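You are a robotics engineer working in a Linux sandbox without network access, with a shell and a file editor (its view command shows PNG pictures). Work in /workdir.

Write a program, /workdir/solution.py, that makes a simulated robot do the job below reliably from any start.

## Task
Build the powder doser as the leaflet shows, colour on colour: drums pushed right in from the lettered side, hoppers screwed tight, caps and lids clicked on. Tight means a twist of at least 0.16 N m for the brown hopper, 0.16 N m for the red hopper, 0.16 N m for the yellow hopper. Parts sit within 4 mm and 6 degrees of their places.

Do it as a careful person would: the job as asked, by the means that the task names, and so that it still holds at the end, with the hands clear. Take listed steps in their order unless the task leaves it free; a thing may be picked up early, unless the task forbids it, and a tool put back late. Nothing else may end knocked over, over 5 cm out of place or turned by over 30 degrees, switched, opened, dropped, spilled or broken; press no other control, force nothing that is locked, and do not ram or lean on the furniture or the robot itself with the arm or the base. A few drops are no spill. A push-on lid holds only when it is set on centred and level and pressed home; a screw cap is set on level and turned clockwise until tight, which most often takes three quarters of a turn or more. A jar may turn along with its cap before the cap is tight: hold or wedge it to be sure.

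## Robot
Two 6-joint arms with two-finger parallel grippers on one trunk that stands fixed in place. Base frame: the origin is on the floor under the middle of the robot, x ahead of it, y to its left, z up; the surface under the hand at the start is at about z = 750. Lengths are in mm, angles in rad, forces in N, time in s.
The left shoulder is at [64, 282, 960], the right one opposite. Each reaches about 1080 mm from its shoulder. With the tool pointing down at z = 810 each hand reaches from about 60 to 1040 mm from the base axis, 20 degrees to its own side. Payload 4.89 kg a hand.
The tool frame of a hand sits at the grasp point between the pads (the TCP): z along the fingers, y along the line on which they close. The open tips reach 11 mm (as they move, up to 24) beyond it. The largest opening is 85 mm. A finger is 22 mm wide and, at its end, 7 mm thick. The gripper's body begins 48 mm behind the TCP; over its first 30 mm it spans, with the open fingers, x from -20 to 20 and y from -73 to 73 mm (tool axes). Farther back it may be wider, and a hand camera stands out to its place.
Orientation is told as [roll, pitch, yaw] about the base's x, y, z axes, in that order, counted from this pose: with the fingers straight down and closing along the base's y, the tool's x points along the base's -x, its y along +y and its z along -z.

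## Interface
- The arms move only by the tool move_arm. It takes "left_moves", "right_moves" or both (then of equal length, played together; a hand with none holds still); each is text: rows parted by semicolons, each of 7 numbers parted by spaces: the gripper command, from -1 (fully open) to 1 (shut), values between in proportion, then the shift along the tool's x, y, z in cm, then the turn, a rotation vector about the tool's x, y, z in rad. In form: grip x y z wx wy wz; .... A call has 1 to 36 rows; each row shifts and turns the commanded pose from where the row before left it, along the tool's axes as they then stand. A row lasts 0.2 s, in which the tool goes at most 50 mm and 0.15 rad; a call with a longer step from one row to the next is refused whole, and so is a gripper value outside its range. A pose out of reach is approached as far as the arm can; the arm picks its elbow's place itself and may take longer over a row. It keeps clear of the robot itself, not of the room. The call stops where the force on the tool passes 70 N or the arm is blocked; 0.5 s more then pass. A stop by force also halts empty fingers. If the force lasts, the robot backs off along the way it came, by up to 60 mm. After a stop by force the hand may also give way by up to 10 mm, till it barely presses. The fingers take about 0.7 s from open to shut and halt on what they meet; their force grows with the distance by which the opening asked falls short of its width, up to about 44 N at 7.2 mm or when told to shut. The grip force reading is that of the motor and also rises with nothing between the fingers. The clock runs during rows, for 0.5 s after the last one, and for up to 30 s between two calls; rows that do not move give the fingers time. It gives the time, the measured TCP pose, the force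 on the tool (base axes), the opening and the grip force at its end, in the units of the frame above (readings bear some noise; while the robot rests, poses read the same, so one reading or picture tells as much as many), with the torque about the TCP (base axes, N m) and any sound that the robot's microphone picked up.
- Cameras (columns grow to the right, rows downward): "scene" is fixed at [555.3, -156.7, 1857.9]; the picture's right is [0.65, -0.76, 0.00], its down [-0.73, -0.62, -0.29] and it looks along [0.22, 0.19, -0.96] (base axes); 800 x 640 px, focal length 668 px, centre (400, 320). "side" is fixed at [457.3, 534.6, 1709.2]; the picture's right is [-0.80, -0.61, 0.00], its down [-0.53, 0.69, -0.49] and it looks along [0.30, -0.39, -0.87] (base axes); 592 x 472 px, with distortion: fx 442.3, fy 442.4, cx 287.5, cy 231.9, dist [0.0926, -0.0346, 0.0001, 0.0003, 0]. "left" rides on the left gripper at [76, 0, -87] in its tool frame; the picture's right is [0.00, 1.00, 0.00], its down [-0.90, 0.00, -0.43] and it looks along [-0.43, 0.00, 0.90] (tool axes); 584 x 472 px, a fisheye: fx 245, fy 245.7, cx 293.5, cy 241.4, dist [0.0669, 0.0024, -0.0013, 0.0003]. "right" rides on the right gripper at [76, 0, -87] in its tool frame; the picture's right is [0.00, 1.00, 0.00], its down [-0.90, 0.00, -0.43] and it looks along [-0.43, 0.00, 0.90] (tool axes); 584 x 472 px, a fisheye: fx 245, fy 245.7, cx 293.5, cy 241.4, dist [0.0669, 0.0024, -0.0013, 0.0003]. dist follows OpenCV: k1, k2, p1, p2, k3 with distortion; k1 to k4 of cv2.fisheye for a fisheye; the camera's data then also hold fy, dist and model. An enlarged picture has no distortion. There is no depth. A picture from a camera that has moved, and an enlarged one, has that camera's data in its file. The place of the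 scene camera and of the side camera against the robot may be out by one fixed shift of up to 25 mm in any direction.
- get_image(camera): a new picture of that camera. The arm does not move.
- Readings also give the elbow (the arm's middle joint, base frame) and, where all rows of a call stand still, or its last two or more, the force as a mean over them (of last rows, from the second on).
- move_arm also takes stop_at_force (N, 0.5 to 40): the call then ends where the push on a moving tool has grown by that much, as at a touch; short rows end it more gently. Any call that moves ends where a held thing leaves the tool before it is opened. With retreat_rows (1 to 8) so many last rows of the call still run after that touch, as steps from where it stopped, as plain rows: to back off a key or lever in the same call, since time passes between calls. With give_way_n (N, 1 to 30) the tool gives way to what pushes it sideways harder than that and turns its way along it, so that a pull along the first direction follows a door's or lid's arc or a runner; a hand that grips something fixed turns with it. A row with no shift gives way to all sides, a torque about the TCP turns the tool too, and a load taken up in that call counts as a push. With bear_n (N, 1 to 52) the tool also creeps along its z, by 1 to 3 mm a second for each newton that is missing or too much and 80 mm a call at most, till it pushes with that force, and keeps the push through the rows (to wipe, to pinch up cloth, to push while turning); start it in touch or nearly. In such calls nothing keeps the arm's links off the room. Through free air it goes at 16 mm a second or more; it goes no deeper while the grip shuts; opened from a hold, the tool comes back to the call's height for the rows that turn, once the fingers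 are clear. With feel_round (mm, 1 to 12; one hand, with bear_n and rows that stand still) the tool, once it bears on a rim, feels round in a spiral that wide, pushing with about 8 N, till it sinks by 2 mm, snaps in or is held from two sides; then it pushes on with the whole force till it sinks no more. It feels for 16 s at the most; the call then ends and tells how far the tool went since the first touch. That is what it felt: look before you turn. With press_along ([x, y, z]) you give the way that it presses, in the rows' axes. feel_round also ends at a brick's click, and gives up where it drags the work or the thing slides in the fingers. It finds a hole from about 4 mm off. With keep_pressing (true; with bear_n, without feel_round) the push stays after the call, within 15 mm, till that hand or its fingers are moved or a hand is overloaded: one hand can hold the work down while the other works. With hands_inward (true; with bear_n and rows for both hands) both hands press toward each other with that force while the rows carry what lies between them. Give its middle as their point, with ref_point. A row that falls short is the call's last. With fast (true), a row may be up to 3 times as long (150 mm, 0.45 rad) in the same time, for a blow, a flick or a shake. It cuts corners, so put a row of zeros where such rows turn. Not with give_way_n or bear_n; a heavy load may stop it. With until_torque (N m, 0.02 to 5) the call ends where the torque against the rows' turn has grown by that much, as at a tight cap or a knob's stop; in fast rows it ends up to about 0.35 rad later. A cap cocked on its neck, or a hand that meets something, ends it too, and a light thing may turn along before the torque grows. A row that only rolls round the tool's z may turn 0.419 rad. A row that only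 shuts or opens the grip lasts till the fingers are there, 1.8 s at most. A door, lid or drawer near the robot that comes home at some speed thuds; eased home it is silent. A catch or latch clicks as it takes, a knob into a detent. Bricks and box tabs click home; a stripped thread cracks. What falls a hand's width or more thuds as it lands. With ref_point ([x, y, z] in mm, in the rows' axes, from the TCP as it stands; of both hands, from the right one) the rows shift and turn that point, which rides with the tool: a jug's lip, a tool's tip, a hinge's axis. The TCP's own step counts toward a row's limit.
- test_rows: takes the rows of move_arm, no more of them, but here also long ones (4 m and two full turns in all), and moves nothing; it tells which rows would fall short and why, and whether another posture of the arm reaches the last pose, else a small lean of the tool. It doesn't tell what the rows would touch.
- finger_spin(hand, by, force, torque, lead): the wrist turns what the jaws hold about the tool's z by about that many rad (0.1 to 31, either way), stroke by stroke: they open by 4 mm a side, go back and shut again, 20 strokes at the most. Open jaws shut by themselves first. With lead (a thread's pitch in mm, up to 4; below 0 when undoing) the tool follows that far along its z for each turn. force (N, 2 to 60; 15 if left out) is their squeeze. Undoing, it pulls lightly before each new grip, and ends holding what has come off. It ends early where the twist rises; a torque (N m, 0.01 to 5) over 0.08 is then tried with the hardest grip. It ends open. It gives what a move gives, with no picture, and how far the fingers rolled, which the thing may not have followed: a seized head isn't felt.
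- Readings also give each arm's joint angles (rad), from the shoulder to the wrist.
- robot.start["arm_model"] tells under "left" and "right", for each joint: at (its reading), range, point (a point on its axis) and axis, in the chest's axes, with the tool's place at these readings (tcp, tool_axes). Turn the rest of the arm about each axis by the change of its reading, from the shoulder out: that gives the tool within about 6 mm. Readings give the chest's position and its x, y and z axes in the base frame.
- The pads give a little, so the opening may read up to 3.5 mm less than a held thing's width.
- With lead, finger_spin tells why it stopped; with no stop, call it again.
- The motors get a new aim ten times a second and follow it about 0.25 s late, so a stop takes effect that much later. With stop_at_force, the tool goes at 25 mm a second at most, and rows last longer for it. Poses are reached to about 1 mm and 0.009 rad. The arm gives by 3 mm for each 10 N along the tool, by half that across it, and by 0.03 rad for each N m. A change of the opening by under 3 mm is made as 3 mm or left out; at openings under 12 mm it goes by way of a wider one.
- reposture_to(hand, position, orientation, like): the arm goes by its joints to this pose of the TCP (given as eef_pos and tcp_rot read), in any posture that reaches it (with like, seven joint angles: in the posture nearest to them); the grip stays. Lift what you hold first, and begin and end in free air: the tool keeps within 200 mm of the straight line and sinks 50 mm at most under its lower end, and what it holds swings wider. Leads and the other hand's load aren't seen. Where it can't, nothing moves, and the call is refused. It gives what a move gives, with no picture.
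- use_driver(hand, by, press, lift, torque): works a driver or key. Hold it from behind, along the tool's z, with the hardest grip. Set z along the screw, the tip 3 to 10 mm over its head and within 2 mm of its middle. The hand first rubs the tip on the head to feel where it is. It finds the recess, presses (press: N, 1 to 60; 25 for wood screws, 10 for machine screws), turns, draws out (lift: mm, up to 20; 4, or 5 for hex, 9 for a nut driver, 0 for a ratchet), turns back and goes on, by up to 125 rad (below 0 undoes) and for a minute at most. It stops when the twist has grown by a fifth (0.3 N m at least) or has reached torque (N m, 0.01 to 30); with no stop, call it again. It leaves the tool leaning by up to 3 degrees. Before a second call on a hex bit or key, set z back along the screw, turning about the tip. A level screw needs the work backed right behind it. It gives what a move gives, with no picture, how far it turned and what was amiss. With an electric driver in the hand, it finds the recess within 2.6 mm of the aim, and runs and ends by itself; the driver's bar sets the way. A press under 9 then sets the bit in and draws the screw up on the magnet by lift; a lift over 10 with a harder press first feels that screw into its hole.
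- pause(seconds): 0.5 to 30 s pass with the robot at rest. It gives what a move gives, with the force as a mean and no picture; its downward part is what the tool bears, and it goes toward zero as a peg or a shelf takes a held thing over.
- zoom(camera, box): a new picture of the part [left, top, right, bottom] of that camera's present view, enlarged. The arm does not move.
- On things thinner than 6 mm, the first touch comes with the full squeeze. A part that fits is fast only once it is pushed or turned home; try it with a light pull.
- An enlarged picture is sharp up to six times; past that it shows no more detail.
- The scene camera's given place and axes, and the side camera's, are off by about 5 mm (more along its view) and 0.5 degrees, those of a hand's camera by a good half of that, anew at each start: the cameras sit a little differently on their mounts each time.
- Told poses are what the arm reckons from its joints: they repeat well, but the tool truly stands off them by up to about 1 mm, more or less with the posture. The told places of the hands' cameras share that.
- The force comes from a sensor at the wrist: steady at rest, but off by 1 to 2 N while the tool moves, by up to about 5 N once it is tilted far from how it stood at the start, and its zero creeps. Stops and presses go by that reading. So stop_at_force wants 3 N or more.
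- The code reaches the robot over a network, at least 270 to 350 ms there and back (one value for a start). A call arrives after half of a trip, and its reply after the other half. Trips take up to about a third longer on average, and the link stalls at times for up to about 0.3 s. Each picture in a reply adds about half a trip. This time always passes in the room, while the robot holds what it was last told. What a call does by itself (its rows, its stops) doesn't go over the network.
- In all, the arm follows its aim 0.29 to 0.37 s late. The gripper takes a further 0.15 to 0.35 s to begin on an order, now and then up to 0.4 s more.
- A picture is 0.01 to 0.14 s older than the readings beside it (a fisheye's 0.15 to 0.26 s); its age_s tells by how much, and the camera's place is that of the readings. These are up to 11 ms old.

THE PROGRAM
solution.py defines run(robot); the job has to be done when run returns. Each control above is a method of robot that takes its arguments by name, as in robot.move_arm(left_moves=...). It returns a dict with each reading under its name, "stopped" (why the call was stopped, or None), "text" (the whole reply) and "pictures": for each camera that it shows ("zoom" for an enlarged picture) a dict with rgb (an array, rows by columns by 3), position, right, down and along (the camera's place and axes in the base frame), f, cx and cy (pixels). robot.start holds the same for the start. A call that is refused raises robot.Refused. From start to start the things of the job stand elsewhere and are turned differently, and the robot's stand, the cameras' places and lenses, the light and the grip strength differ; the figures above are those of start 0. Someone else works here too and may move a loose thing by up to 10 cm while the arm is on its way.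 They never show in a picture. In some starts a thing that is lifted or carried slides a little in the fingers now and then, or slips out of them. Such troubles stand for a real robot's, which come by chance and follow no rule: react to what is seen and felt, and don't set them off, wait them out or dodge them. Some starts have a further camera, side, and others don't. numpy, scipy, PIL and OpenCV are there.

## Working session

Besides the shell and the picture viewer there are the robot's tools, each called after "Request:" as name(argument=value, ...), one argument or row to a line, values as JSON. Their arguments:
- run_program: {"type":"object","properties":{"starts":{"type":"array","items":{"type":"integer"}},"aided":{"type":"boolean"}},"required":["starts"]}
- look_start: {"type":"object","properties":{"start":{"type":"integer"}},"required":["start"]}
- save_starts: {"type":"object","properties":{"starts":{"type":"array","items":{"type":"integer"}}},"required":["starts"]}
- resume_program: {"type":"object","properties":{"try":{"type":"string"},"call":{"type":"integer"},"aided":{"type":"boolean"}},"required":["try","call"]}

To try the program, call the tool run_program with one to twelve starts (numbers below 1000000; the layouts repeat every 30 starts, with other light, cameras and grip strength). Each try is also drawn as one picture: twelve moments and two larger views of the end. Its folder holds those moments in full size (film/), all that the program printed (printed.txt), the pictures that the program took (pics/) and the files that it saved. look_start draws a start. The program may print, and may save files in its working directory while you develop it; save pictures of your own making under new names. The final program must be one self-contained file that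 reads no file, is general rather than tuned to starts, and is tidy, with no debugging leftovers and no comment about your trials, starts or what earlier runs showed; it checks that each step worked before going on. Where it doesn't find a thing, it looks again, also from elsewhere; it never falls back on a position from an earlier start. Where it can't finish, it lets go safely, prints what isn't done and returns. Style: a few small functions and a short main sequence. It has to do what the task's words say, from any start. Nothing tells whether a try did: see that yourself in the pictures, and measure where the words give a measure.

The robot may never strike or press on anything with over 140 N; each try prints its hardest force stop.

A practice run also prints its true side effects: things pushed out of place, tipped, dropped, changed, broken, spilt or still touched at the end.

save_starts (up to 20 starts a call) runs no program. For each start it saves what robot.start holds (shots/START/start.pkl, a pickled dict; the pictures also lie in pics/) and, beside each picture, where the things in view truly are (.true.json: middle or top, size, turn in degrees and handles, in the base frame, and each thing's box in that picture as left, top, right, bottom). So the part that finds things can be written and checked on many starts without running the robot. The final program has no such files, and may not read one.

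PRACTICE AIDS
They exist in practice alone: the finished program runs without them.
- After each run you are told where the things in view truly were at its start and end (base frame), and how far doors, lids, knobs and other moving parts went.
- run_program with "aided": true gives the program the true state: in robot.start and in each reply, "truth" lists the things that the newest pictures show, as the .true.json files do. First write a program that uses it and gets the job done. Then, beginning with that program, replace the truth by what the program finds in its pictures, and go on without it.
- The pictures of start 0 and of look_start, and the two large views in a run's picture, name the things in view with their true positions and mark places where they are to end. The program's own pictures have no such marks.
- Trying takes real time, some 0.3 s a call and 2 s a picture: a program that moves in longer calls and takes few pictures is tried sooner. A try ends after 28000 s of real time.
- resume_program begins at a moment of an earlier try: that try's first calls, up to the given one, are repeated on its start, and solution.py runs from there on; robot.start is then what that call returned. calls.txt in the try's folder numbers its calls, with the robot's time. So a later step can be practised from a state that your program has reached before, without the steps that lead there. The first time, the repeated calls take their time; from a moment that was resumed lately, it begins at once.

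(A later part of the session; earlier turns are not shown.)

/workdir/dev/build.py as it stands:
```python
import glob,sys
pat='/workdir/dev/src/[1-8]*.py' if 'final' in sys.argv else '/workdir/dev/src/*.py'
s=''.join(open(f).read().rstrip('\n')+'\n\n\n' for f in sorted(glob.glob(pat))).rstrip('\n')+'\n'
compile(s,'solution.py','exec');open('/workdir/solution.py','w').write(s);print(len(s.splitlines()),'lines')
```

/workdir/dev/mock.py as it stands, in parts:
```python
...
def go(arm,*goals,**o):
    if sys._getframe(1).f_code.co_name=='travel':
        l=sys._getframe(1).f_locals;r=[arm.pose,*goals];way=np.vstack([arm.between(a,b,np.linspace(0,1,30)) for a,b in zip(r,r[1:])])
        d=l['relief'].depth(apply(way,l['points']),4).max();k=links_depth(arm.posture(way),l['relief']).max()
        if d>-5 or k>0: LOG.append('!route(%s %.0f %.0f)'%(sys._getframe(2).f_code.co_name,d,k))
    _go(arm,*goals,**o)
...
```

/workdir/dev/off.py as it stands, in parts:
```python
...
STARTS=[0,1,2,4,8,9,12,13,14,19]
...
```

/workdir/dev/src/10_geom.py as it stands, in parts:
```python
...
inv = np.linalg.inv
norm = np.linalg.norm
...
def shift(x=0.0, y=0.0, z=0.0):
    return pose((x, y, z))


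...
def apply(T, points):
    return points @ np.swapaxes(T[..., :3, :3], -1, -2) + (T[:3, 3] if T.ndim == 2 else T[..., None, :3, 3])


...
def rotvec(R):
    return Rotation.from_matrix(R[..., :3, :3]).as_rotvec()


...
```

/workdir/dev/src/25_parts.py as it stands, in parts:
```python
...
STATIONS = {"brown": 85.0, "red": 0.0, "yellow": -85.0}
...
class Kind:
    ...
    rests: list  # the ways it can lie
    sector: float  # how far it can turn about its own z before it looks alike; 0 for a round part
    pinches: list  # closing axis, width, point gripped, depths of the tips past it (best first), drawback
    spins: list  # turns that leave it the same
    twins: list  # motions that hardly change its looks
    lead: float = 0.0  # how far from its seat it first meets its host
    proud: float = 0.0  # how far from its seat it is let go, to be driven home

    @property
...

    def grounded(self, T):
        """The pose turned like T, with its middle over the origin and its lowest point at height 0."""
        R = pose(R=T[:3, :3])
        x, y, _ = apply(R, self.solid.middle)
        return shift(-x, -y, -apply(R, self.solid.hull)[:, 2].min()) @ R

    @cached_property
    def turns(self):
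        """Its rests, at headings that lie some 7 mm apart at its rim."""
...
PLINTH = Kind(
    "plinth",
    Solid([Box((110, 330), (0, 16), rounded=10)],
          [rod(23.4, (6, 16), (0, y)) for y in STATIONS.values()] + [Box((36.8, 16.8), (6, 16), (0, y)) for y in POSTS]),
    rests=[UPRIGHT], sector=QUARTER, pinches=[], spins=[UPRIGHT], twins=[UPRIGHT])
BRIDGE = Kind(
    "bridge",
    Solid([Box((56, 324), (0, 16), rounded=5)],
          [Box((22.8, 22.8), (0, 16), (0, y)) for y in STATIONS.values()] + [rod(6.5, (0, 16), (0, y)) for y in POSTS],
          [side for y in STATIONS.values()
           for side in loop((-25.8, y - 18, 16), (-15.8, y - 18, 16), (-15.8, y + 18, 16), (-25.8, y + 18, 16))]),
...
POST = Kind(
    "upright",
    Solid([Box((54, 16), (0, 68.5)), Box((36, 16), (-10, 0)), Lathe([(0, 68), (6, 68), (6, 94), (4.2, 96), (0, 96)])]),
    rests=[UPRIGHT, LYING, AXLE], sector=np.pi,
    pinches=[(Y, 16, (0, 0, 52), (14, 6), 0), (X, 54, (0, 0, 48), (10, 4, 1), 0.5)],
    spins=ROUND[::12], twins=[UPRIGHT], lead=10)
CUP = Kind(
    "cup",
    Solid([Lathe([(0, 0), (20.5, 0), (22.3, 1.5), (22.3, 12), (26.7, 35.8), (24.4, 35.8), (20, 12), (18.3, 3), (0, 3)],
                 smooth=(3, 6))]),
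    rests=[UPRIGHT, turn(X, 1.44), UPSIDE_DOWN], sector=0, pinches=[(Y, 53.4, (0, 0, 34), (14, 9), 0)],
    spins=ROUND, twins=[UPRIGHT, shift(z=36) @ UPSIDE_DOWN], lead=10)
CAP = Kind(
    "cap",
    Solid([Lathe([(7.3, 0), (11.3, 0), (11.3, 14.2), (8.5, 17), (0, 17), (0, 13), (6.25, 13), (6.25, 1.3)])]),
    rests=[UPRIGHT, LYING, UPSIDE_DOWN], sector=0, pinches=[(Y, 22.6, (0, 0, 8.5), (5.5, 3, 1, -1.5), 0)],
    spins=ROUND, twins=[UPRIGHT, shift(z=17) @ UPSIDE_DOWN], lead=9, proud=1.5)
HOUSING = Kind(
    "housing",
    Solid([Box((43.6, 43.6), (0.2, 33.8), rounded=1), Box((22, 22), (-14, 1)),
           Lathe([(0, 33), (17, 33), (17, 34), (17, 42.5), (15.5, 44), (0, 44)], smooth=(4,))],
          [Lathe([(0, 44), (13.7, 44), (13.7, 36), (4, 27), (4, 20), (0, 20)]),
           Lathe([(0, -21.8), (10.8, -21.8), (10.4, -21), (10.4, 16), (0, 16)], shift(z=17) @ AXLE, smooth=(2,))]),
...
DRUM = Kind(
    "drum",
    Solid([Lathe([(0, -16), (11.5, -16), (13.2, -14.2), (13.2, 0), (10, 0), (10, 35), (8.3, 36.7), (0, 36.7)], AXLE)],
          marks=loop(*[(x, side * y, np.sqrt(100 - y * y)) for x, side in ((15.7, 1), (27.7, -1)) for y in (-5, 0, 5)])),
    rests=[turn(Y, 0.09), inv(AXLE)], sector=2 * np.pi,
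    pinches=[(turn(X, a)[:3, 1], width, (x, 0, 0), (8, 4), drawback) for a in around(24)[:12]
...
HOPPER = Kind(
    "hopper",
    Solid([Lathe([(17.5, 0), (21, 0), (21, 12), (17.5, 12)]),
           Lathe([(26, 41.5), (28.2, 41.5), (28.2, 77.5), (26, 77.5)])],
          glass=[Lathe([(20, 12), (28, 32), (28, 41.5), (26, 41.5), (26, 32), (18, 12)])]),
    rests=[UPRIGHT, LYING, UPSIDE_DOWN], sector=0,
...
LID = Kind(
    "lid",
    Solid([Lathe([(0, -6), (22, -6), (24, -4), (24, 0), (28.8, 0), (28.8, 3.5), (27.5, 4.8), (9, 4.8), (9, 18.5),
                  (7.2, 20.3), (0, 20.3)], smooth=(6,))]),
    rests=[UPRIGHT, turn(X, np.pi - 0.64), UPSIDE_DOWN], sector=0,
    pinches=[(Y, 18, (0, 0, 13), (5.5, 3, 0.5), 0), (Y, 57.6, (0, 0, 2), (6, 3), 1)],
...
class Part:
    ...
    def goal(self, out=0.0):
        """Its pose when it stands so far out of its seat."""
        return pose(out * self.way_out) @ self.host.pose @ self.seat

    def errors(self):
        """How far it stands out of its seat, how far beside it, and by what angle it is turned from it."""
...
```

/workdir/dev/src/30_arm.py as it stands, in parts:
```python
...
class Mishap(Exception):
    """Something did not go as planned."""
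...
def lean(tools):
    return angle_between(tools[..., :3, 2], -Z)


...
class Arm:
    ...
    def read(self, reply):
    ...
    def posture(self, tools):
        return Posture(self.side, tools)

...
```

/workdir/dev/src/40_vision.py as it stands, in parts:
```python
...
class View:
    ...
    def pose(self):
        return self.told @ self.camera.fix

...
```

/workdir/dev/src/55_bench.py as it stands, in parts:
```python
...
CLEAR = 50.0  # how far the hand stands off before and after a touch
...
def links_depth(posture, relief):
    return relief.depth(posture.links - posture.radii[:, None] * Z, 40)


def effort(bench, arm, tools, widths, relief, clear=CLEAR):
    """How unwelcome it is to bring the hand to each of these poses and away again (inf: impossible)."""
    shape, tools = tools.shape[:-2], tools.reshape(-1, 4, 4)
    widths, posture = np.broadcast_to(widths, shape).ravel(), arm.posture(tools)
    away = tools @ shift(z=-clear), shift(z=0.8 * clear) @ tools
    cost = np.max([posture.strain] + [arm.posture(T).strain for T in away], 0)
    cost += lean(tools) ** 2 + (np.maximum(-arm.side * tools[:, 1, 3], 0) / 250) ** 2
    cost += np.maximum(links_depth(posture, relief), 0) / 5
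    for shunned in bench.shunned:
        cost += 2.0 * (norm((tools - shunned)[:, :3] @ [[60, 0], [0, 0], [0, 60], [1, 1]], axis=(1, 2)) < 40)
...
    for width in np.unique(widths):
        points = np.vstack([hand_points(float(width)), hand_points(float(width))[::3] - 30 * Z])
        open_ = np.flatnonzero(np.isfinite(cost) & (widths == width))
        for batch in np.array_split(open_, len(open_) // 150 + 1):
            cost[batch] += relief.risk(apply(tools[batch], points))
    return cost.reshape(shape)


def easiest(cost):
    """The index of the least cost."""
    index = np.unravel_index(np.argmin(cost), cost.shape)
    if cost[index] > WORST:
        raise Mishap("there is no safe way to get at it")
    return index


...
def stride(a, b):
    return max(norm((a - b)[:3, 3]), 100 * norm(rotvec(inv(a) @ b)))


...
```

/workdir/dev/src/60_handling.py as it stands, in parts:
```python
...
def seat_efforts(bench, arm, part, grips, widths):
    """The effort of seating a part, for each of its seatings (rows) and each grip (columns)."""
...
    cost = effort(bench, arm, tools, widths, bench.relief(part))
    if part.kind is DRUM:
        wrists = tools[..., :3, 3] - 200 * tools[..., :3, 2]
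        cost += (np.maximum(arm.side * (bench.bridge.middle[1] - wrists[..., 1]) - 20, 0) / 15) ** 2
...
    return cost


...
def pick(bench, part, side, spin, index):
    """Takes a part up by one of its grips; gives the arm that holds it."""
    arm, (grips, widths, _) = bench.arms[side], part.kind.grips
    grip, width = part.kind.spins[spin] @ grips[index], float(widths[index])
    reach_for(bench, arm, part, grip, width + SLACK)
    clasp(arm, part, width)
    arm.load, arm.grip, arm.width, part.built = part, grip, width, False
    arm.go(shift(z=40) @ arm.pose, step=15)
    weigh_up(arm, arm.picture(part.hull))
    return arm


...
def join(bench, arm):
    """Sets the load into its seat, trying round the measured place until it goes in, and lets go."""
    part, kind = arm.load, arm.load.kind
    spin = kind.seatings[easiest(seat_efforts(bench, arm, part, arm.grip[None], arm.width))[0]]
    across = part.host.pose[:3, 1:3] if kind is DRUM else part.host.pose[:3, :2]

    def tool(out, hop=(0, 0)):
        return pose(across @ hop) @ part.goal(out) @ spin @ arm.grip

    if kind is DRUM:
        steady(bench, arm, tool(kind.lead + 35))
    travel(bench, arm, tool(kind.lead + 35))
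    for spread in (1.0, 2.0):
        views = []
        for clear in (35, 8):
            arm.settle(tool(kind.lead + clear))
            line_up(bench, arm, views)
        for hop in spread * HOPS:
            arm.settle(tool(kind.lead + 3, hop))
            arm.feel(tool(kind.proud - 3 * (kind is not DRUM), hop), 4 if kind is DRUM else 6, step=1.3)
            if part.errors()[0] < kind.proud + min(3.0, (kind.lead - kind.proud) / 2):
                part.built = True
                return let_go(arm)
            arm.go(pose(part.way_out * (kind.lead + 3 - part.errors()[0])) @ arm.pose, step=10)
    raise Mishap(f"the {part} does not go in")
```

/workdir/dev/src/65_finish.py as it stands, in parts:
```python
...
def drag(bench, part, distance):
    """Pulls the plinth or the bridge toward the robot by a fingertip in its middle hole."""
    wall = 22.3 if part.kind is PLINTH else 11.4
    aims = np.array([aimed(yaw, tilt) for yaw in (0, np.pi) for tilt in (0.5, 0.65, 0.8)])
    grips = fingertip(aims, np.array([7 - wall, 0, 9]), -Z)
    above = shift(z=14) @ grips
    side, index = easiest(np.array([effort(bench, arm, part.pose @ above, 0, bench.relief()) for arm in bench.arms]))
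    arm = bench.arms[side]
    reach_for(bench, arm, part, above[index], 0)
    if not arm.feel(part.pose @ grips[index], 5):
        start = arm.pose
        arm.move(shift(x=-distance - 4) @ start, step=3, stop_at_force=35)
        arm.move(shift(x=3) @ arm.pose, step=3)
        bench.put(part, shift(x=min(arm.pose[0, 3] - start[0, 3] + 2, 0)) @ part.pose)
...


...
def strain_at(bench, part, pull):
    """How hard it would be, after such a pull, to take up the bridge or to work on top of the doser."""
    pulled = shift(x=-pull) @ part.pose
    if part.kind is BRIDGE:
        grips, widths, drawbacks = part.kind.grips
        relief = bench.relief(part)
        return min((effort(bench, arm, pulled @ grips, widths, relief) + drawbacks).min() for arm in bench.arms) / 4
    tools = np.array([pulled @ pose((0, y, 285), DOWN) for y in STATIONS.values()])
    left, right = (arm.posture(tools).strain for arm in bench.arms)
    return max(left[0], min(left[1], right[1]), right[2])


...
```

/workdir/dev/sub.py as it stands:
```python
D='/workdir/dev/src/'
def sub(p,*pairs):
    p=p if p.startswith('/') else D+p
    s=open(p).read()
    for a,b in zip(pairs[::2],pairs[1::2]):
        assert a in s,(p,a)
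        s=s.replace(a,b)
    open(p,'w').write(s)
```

```bash
cd /workdir
python - <<'E'
exec(open('/workdir/dev/sub.py').read())
sub('55_bench.py','    cost[cost > 8] = np.inf\n','    cost[(cost > 8) | (lean(tools) > 1.15)] = np.inf\n')
sub('25_parts.py','(5.5, 3, 1), 0)]','(5.5, 3, 1, -1.5), 0)]','''    def grounded(self, T):''','''    @property
    def seatings(self):
        """The turns in which it can take its seat.  A drum is free to turn there; its pocket is best up."""
        return np.array(self.twins if self is DRUM else self.spins)

    def grounded(self, T):''')
sub('60_handling.py','''for each of its spins (rows) and each grip (columns)."""
    tools = part.goal(part.kind.proud) @ np.array(part.kind.spins)[:, None] @ grips''','''for each of its seatings (rows) and each grip (columns)."""
    tools = part.goal(part.kind.proud) @ part.kind.seatings[:, None] @ grips''',
'''/ 15) ** 2
''','''/ 15) ** 2
        cost[1:] += 1.5
''','spin = kind.spins[easiest(seat_efforts','spin = kind.seatings[easiest(seat_efforts')
sub('65_finish.py','for arm in bench.arms) / 3','for arm in bench.arms) / 4','''    arm.go(shift(z=40) @ arm.pose, step=15)
''','''    arm.go(shift(z=20) @ arm.pose, shift(z=20) @ arm.pose @ shift(z=-CLEAR), step=15)
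''')
E
cat > dev/src/90_dev.py <<'E'
import sys, time, pickle, traceback
np.set_printoptions(suppress=True, linewidth=200, precision=2)
cv2.setNumThreads(1)
_F = open("log.txt", "w", buffering=1); _P = open("fits.pkl", "wb"); _S = dict(t=0, pic=0, calls=0, truth=[], t0=time.time())
def LOG(*a): _F.write("%6.0f c%d p%d " % (_S["t"], _S["calls"], _S["pic"]) + " ".join(map(str, a)) + "\n")
def _show(T): return "%s %s" % (T[:3, 3].round(1), np.degrees(Rotation.from_matrix(T[:3, :3]).as_euler("xyz")).round(1))
def _err(part, T=None):
    m = apply(part.pose if T is None else T, part.solid.middle)
    c = [m - t["centre"] for t in _S["truth"] if part.kind.name in t["name"] and (part.paint not in STATIONS or part.paint in t["name"])]
    return "true-err %s" % min(c, key=norm).round(1) if c else ""
def _dump(tag, part, T, views):
    pickle.dump((tag, part.kind.name, part.paint, T, [(v.index, v.camera.fix, v.camera.cast, v.camera.told, v.gap, [([k.name for k in (PLINTH, BRIDGE, POST, CUP, CAP, HOUSING, DRUM, HOPPER, LID) if k.solid is s][0], U) for s, U in v.screens]) for v in views]), _P); _P.flush()
class _Spy:
    def __init__(s, robot): s.r, s.start, s.Refused = robot, robot.start, robot.Refused
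    def __getattr__(s, name):
        def call(**k):
            rep = getattr(s.r, name)(**k); _S["calls"] += 1; _S["t"] = rep.get("time_s", _S["t"])
            if name == "zoom": _S["pic"] += 1; _S["truth"] = rep.get("truth", [])
            else:
                odd = [l for l in rep["text"].split("\n") if not l.startswith(("left_", "right_", "time_s", "chest", "stopped", "truth")) and l.strip()]
                if rep["stopped"] or odd: LOG("    ", name, {a: b for a, b in k.items() if "moves" not in a}, rep["stopped"], " | ".join(odd)[:330])
            return rep
        return call
def _wrap(name, after=None, before=None, owner=None):
    f = getattr(owner, name) if owner else globals()[name]
    def g(*a, **k):
        if before: before(*a, **k)
        r = f(*a, **k)
        if after: after(r, *a, **k)
        return r
    setattr(owner, name, g) if owner else globals().__setitem__(name, g)
def _tag(v, arm, *a): v.index, v.gap = _S["pic"] - 1, arm.gap
_wrap("picture", _tag, owner=Arm)
_wrap("rate", lambda r, s, p, T, v: _S.update(rate=r, views=v, T=T))
_wrap("easiest", None, lambda c: (sys._getframe(2).f_code.co_name != "look" or c.min() > 4) and LOG("  cost", sys._getframe(2).f_code.co_name, "%.1f" % c.min()))
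_wrap("examine", lambda r, b, p: (LOG("  examine", p, "r%.2f" % r[0], "n%d" % len(_S["views"]), _show(r[1]), "moved %.1f" % stride(r[1], p.pose), _err(p, r[1])), _dump("examine", p, r[1], _S["views"])))
_wrap("locate", lambda r, b, p: p.built and p.host and LOG("  seat", p, "out/aside/angle", np.array(p.errors()) * [1, 1, 57.3], "fast", p.fast))
_wrap("refit", lambda r, b, p, v: (LOG("  refit", p, r, "r%.2f/%.2f" % (_S["rate"], p.rating), "moved", (_S["T"] - _S["old"])[:3, 3].round(1), "%.1f" % np.degrees(norm(rotvec(inv(_S["old"]) @ _S["T"]))), _err(p, _S["T"])), _dump("refit", p, _S["T"], v)), lambda b, p, v: _S.update(old=p.pose))
_wrap("weigh_up", lambda r, a, v: (LOG("  in hand", a.load, "r%.2f" % _S["rate"], "slid", (apply(inv(a.grip), a.load.solid.middle) - apply(inv(_S["old"]), a.load.solid.middle)).round(1), np.degrees(rotvec(inv(a.grip) @ _S["old"])).round(1), _err(a.load)), _dump("hand", a.load, _S["T"], [v])), lambda a, v: _S.update(old=a.grip))
_wrap("clasp", lambda r, a, p, w: LOG("  clasp", a.name, p, "gap %.1f/%.1f" % (a.gap, w), "lean %.2f" % lean(a.pose), a.pose[:3, 3].round(1), "F", a.force))
_wrap("feel", lambda r, a, goal, *x, **k: (r or sys._getframe(2).f_code.co_name != "reach_for") and LOG("  feel", sys._getframe(2).f_code.co_name, r, "short", (a.pose - goal)[:3, 3].round(1), "F", a.force, "lean %.2f" % lean(a.pose), np.array(a.load.errors()) * [1, 1, 57.3] if a.load and sys._getframe(2).f_code.co_name == "join" else ""), owner=Arm)
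_wrap("settle", lambda r, a, goal: stride(a.pose, goal) > 0.8 and LOG("  unsettled", sys._getframe(2).f_code.co_name, _show(inv(goal) @ a.pose)), owner=Arm)
for _n in ("press", "screw", "pinch", "poke"):
    _wrap(_n, lambda r, b, a, p, n=_n: LOG("  did", n, a.name, p, p.fast, np.array(p.errors()).round(2)))
_wrap("drag", None, lambda b, p, d: LOG("DRAG", p, d))
_wrap("set_down", None, lambda b, a, s=None: LOG("  set down", a.load, s))
_wrap("sightings", lambda r, k, p, *a: LOG("  sight", k.name, p, " ".join("%.2f@%s" % (x, apply(T, k.solid.middle).round().astype(int)) for x, T in r)))
def _surveyed(r, b):
    LOG("fix", *[_show(a.camera.fix) for a in b.arms]); np.savez_compressed("chart.npz", ground=b.ground, bare=b.bare)
    pickle.dump([(p.kind.name, p.paint, p.pose) for p in b.parts], open("parts.pkl", "wb"))
_wrap("survey", _surveyed)
_persist = persist
def persist(bench, step, *a, **k):
    LOG("STEP", step.__name__, *a[:1], getattr(a[0], "station", "") if a else "", "wall %.0f cpu %.0f" % (time.time() - _S["t0"], time.process_time()))
    def guarded(*x):
        try: return step(*x)
        except (Mishap, bench.refusal) as e: LOG("MISHAP", e); raise
        except Exception: LOG("BUG", traceback.format_exc()); raise Mishap("bug")
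    return _persist(bench, guarded, *a, **k)
_run = run
def run(robot):
    _run(_Spy(robot)); import resource; LOG("END wall %.0f cpu %.0f mem %d" % (time.time() - _S["t0"], time.process_time(), resource.getrusage(0).ru_maxrss / 1000))
E
export OMP_NUM_THREADS=1; (timeout 550 python dev/mock.py 0 2 8 > /tmp/o1 2>&1 & timeout 550 python dev/mock.py 12 13 19 > /tmp/o2 2>&1; wait); cat /tmp/o1 /tmp/o2 | cut -c1-260; python dev/build.py
```

```text
START 0
   plinth True clear_way 0.1 [l w44 l0.00] set_down 0.0 DRAG plinth 46 drag 0.3
   bridge True DRAG bridge 62 drag 0.3
   brown hopper True plan 5.0 [l w56 l0.54] set_down 0.0 plan 1.2 [l w56 l0.79] join 0.6 screw 0.0
   yellow hopper True plan 3.7 [r w56 l0.03] set_down 0.0 plan 1.4 !route(reach_for -55 31) [r w56 l0.79] join 0.6 screw 0.5
The doser is built.
  calls 549 rows 4657 pics 228 cpu 24
START 2
   plinth True DRAG plinth 26 drag 0.3
   bridge True DRAG bridge 20 drag 0.3
   drum True plan 5.5 [r w20 l0.09] set_down 0.0 plan 2.3 [r w26 l0.09] join 2.3
   drum True plan 3.5 [r w26 l0.10] join 2.3
   red hopper True plan 3.9 [r w56 l0.23] set_down 0.1 plan 1.4 [r w56 l0.52] join 1.1 screw 0.0
   brown hopper True plan 5.6 [l w56 l0.56] set_down 0.1 plan 1.3 [l w56 l0.79] join 0.7 screw 0.3
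The doser is built.
  calls 557 rows 4876 pics 228 cpu 22
START 8
   drum True plan 2.8 [r w26 l0.13] join 2.5
   red hopper True plan 3.7 [r w56 l0.02] set_down 0.1 plan 1.2 [l w56 l0.79] join 0.6 screw 0.0
The doser is built.
  calls 513 rows 4283 pics 214 cpu 19
START 12
   red housing True plan 3.5 [r w44 l0.52] set_down 0.3 plan 0.2 [l w44 l0.00] join 0.0
   drum True plan 8.5 [l w26 l0.27] join 0.9
   red hopper True plan 3.8 [r w56 l0.26] set_down 0.0 plan 1.3 [l w56 l0.79] join 0.6 screw 0.0
   brown hopper True plan 5.3 [l w56 l0.52] set_down 0.0 plan 1.2 [l w56 l0.79] join 0.6 screw 0.0
The doser is built.
  calls 531 rows 4448 pics 222 cpu 24
START 13
   cap True plan 8.3 [l w23 l0.80] set_down 0.6 plan 2.5 [l w23 l0.79] join 1.3 press 0.0
   drum True plan 3.1 [r w26 l0.04] join 2.7
   brown hopper True plan 3.7 [l w56 l0.02] set_down 0.0 plan 1.2 [l w56 l0.79] join 0.6 screw 0.0
The doser is built.
  calls 519 rows 4323 pics 218 cpu 21
START 19
   plinth True DRAG plinth 42 drag 0.3
   bridge True DRAG bridge 39 drag 0.3
   bridge True plan 3.5 [r w56 l0.26] join 0.1
   cap True plan 2.6 [l w23 l0.50] join 0.7 press 0.0
   red hopper True plan 3.8 [r w56 l0.26] set_down 0.0 !route(set_down 7 -164) plan 1.3 [l w56 l0.79] join 0.6 screw 0.2
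   brown hopper True plan 6.1 [l w78 l0.24] set_down 0.1 plan 1.3 [r w56 l0.79] join 0.7 screw 0.3
   yellow hopper True plan 3.7 [r w56 l0.01] set_down 0.0 plan 1.4 [r w56 l0.52] join 1.1 screw 0.0
The doser is built.
  calls 559 rows 4887 pics 228 cpu 20
1879 lines
```

```bash
cd /workdir; python - <<'E'
exec(open('/workdir/dev/sub.py').read())
sub('55_bench.py','''    widths, posture = np.broadcast_to(widths, shape).ravel(), arm.posture(tools)
    away = tools @ shift(z=-clear), shift(z=0.8 * clear) @ tools
    cost = np.max([posture.strain] + [arm.posture(T).strain for T in away], 0)
    cost += lean(tools) ** 2 + (np.maximum(-arm.side * tools[:, 1, 3], 0) / 250) ** 2
    cost += np.maximum(links_depth(posture, relief), 0) / 5
''','''    widths = np.broadcast_to(widths, shape).ravel()
    postures = arm.posture(np.array([tools, tools @ shift(z=-clear), shift(z=0.8 * clear) @ tools]))
    cost = (postures.strain + np.maximum(links_depth(postures, relief), 0) / 5).max(0)
    cost += lean(tools) ** 2 + (np.maximum(-arm.side * tools[:, 1, 3], 0) / 250) ** 2
''')
E
export OMP_NUM_THREADS=1; timeout 550 python dev/mock.py 0 | cut -c1-250; python dev/build.py; wc -l dev/src/*
```

```text
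START 0
   plinth True clear_way 0.1 [l w44 l0.00] set_down 0.0 DRAG plinth 46 drag 0.3
   bridge True DRAG bridge 62 drag 0.3
   brown hopper True plan 5.0 [l w56 l0.54] set_down 0.0 plan 1.2 [l w56 l0.79] join 0.6 screw 0.0
   yellow hopper True plan 3.7 [r w56 l0.03] set_down 0.0 plan 1.4 [r w56 l0.52] join 1.1 screw 0.5
The doser is built.
  calls 549 rows 4642 pics 228 cpu 21
1878 lines
   85 dev/src/10_geom.py
  175 dev/src/20_solids.py
  195 dev/src/25_parts.py
  203 dev/src/30_arm.py
  356 dev/src/40_vision.py
   43 dev/src/45_stereo.py
   74 dev/src/50_map.py
  276 dev/src/55_bench.py
  198 dev/src/60_handling.py
  126 dev/src/65_finish.py
   81 dev/src/70_task.py
   62 dev/src/90_dev.py
 1874 total
```

Request:
run_program(
  starts=[14,9,0,12],
  aided=true,
)

```text
start 14: the program ran to its end; ended at 1077 s after 591 calls; force stops 0; side effects: none; picture: runs/024_start14/film.png
truly, at the start (base frame, mm): doser plinth middle [695.0, 50.0, 758.0], turned -90.0 degrees; doser bridge middle [819.0, 44.0, 758.0], turned -87.0 degrees; beech upright middle [818.0, 268.0, 813.0], turned -88.0 degrees; beech upright middle [805.0, -165.0, 813.0], turned -90.0 degrees; portion cup middle [618.0, 272.0, 778.0], turned -88.0 degrees; brown valve housing middle [557.0, 160.0, 779.0], turned 74.0 degrees; dosing drum middle [616.0, 357.0, 776.0], turned -88.0 degrees; portion cup middle [525.0, 267.0, 768.0], turned -13.0 degrees; red valve housing middle [587.0, -52.0, 779.0], turned 40.0 degrees; dosing drum middle [574.0, -186.0, 771.0], turned 61.0 degrees; portion cup middle [869.0, -239.0, 768.0], turned -56.0 degrees; yellow valve housing middle [879.0, -320.0, 779.0], turned 29.0 degrees; dosing drum middle [605.0, -295.0,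 776.0], turned -90.0 degrees; black locking cap middle [833.0, 360.0, 768.0], turned 143.0 degrees; black locking cap middle [782.0, -263.0, 768.0], turned -58.0 degrees; brown hopper middle [871.0, 460.0, 782.0], turned -20.0 degrees
truly, at the end (base frame, mm): doser plinth middle [695.0, 50.0, 758.0], turned -90.0 degrees; doser bridge middle [475.0, 0.0, 758.0], turned -90.0 degrees; beech upright middle [695.0, 195.0, 809.0], turned -90.0 degrees; beech upright middle [695.0, -95.0, 809.0], turned -90.0 degrees; portion cup middle [695.0, 136.0, 774.0], turned -110.0 degrees; brown valve housing middle [557.0, 160.0, 779.0], turned 74.0 degrees; dosing drum middle [616.0, 357.0, 776.0], turned -88.0 degrees; portion cup middle [695.0, 51.0, 774.0], turned -37.0 degrees; red valve housing middle [587.0, -52.0, 779.0], turned 40.0 degrees; dosing drum middle [574.0, -186.0, 771.0], turned 61.0 degrees; portion cup middle [695.0, -36.0, 774.0], turned 9.0 degrees; yellow valve housing middle [879.0, -320.0, 779.0], turned 29.0 degrees; dosing drum middle [605.0, -295.0, 776.0], turned -90.0 degrees; black locking cap middle [833.0, 360.0, 768.0], turned 143.0 degrees; black locking cap middle [782.0, -263.0, 768.0], turned -58.0 degrees; brown hopper middle [871.0, 460.0, 782.0], turned -20.0 degrees
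Trying again: the plinth is not where it was
Trying again: the bridge slipped out of the fingers
Trying again: the plinth is not where it was
Trying again: the plinth is not where it was
Trying again: the plinth is not where it was
Trying again: the plinth is not where it was
Trying again: the plinth is not where it was
Trying again: the plinth is not where it was
Trying again: the plinth is not where it was
Not done: bridge, cap, cap, red housing, brown housing, yellow housing, drum, drum, drum, red hopper, brown hopper, yellow hopper, red lid, brown lid, yellow lid

start 9: the program ran to its end; ended at 1070 s after 581 calls; force stops 0; side effects: none; picture: runs/024_start9/film.png
truly, at the start (base frame, mm): doser plinth middle [745.0, 50.0, 758.0], turned -90.0 degrees; doser bridge middle [875.0, 50.0, 758.0], turned -90.0 degrees; beech upright middle [855.0, 265.0, 813.0], turned -90.0 degrees; beech upright middle [855.0, -165.0, 813.0], turned -90.0 degrees; portion cup middle [586.0, 250.0, 768.0], turned -25.0 degrees; brown valve housing middle [743.0, 475.0, 789.0], turned 144.0 degrees; dosing drum middle [666.0, 285.0, 772.0], turned 133.0 degrees; portion cup middle [953.0, 477.0, 768.0], turned 57.0 degrees; red valve housing middle [647.0, -1.0, 779.0], turned 52.0 degrees; dosing drum middle [608.0, -187.0, 768.0], turned 83.0 degrees; portion cup middle [764.0, -207.0, 778.0], turned 178.0 degrees; yellow valve housing middle [927.0, -358.0, 779.0], turned -4.0 degrees; dosing drum middle [655.0, -295.0, 776.0], turned -90.0 degrees; black locking cap middle [919.0, 407.0, 758.0], turned -26.0 degrees; black locking cap middle [908.0, -261.0, 761.0], turned 82.0 degrees; brown hopper middle [820.0, 441.0, 788.0], turned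 -93.0 degrees
truly, at the end (base frame, mm): doser plinth middle [745.0, 50.0, 758.0], turned -90.0 degrees; doser bridge middle [506.0, 25.0, 758.0], turned -90.0 degrees; beech upright middle [745.0, 195.0, 809.0], turned -90.0 degrees; beech upright middle [745.0, -95.0, 809.0], turned -90.0 degrees; portion cup middle [745.0, 50.0, 774.0], turned -40.0 degrees; brown valve housing middle [743.0, 475.0, 789.0], turned 144.0 degrees; dosing drum middle [666.0, 285.0, 772.0], turned 133.0 degrees; portion cup middle [745.0, 135.0, 774.0], turned 45.0 degrees; red valve housing middle [647.0, -1.0, 779.0], turned 52.0 degrees; dosing drum middle [608.0, -187.0, 768.0], turned 83.0 degrees; portion cup middle [746.0, -35.0, 774.0], turned -155.0 degrees; yellow valve housing middle [927.0, -358.0, 779.0], turned -4.0 degrees; dosing drum middle [655.0, -295.0, 776.0], turned -90.0 degrees; black locking cap middle [919.0, 407.0, 758.0], turned -26.0 degrees; black locking cap middle [908.0, -261.0, 761.0], turned 82.0 degrees; brown hopper middle [820.0, 441.0, 788.0], turned -95.0 degrees
Trying again: the plinth is not where it was
Trying again: the plinth is not where it was
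Trying again: the plinth is not where it was
Trying again: the plinth is not where it was
Trying again: the plinth is not where it was
Trying again: the plinth is not where it was
Trying again: the plinth is not where it was
Trying again: the plinth is not where it was
Trying again: the plinth is not where it was
Not done: bridge, cap, cap, red housing, brown housing, yellow housing, drum, drum, drum, red hopper, brown hopper, yellow hopper, red lid, brown lid, yellow lid

start 0: the program ran to its end; ended at 948 s after 423 calls; force stops 0; side effects: none; picture: runs/024_start0/film.png
truly, at the start (base frame, mm): doser plinth middle [864.0, 52.0, 758.0], turned -90.0 degrees; doser bridge middle [989.0, 56.0, 758.0], turned -91.0 degrees; beech upright middle [955.0, 265.0, 813.0], turned -90.0 degrees; beech upright middle [955.0, -165.0, 813.0], turned -90.0 degrees; portion cup middle [730.0, 295.0, 778.0], turned 104.0 degrees; brown valve housing middle [736.0, 109.0, 779.0], turned 140.0 degrees; dosing drum middle [723.0, 388.0, 770.0], turned -118.0 degrees; portion cup middle [1005.0, 339.0, 774.0], turned 64.0 degrees; red valve housing middle [692.0, -148.0, 779.0], turned -174.0 degrees; dosing drum middle [693.0, -233.0, 762.0], turned -166.0 degrees; portion cup middle [694.0, -18.0, 768.0], turned -156.0 degrees; yellow valve housing middle [684.0, -405.0, 779.0], turned -105.0 degrees; dosing drum middle [755.0, -295.0, 776.0], turned -90.0 degrees; black locking cap middle [1018.0, 406.0, 758.0], turned 152.0 degrees; black locking cap middle [904.0, -237.0, 768.0], turned -69.0 degrees; brown hopper middle [1086.0, 485.0, 778.0], turned -175.0 degrees
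truly, at the end (base frame, mm): doser plinth middle [820.0, 53.0, 758.0], turned -90.0 degrees; doser bridge middle [925.0, 57.0, 758.0], turned -91.0 degrees; beech upright middle [955.0, 265.0, 813.0], turned -90.0 degrees; beech upright middle [955.0, -165.0, 813.0], turned -90.0 degrees; portion cup middle [820.0, 53.0, 774.0], turned 85.0 degrees; brown valve housing middle [582.0, 126.0, 779.0], turned 105.0 degrees; dosing drum middle [723.0, 388.0, 770.0], turned -118.0 degrees; portion cup middle [1005.0, 339.0, 774.0], turned 64.0 degrees; red valve housing middle [692.0, -148.0, 779.0], turned -174.0 degrees; dosing drum middle [693.0, -233.0, 762.0], turned -166.0 degrees; portion cup middle [694.0, -18.0, 768.0], turned -156.0 degrees; yellow valve housing middle [684.0, -405.0, 779.0], turned -105.0 degrees; dosing drum middle [755.0, -295.0, 776.0], turned -90.0 degrees; black locking cap middle [1018.0, 406.0, 758.0], turned 152.0 degrees; black locking cap middle [904.0, -237.0, 768.0], turned -69.0 degrees; brown hopper middle [1086.0, 485.0, 778.0], turned -175.0 degrees
Trying again: the cup is not where it was
Trying again: the cup is not where it was
Trying again: the cup is not where it was
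Trying again: the cup is not where it was
Trying again: the cup is not where it was
Trying again: the cup is not where it was
Trying again: the cup is not where it was
Trying again: the cup is not where it was
Trying again: the cup is not where it was
Not done: cup, cup, upright, upright, bridge, cap, cap, red housing, brown housing, yellow housing, drum, drum, drum, red hopper, brown hopper, yellow hopper, red lid, brown lid, yellow lid

start 12: the program ran to its end; ended at 1195 s after 669 calls; force stops 0; side effects: none; picture: runs/024_start12/film.png
truly, at the start (base frame, mm): doser plinth middle [798.0, 45.0, 758.0], turned -87.0 degrees; doser bridge middle [925.0, 50.0, 758.0], turned -90.0 degrees; beech upright middle [905.0, 265.0, 813.0], turned -90.0 degrees; beech upright middle [905.0, -165.0, 813.0], turned -90.0 degrees; portion cup middle [650.0, 243.0, 773.0], turned 126.0 degrees; brown valve housing middle [910.0, 318.0, 789.0], turned 43.0 degrees; dosing drum middle [719.0, 412.0, 772.0], turned 68.0 degrees; portion cup middle [775.0, 510.0, 773.0], turned 23.0 degrees; red valve housing middle [1008.0, -234.0, 779.0], turned 144.0 degrees; dosing drum middle [613.0, -213.0, 762.0], turned 17.0 degrees; portion cup middle [639.0, 50.0, 768.0], turned 87.0 degrees; yellow valve housing middle [624.0, -127.0, 779.0], turned 46.0 degrees; dosing drum middle [705.0, -295.0, 776.0], turned -90.0 degrees; black locking cap middle [872.0, 393.0, 768.0], turned 105.0 degrees; black locking cap middle [849.0, -158.0, 768.0], turned 114.0 degrees; brown hopper middle [1036.0, 473.0, 778.0], turned -165.0 degrees
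truly, at the end (base frame, mm): doser plinth middle [798.0, 45.0, 758.0], turned -87.0 degrees; doser bridge middle [519.0, 45.0, 758.0], turned -90.0 degrees; beech upright middle [792.0, 190.0, 809.0], turned -87.0 degrees; beech upright middle [805.0, -100.0, 809.0], turned -87.0 degrees; portion cup middle [799.0, 45.0, 774.0], turned 122.0 degrees; brown valve housing middle [910.0, 318.0, 789.0], turned 43.0 degrees; dosing drum middle [719.0, 412.0, 772.0], turned 68.0 degrees; portion cup middle [795.0, 130.0, 774.0], turned -36.0 degrees; red valve housing middle [1008.0, -234.0, 779.0], turned 144.0 degrees; dosing drum middle [613.0, -213.0, 762.0], turned 17.0 degrees; portion cup middle [802.0, -40.0, 774.0], turned 83.0 degrees; yellow valve housing middle [624.0, -127.0, 779.0], turned 46.0 degrees; dosing drum middle [705.0, -295.0, 776.0], turned -90.0 degrees; black locking cap middle [872.0, 393.0, 768.0], turned 105.0 degrees; black locking cap middle [849.0, -158.0, 768.0], turned 114.0 degrees; brown hopper middle [1036.0, 473.0, 778.0], turned -165.0 degrees
Trying again: the plinth is not where it was
Trying again: the plinth is not where it was
Trying again: the plinth is not where it was
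Trying again: the plinth is not where it was
Trying again: the plinth is not where it was
Trying again: the plinth is not where it was
Trying again: the plinth is not where it was
Trying again: the plinth is not where it was
Trying again: the plinth is not where it was
Not done: bridge, cap, cap, red housing, brown housing, yellow housing, drum, drum, drum, red hopper, brown hopper, yellow hopper, red lid, brown lid, yellow lid
```

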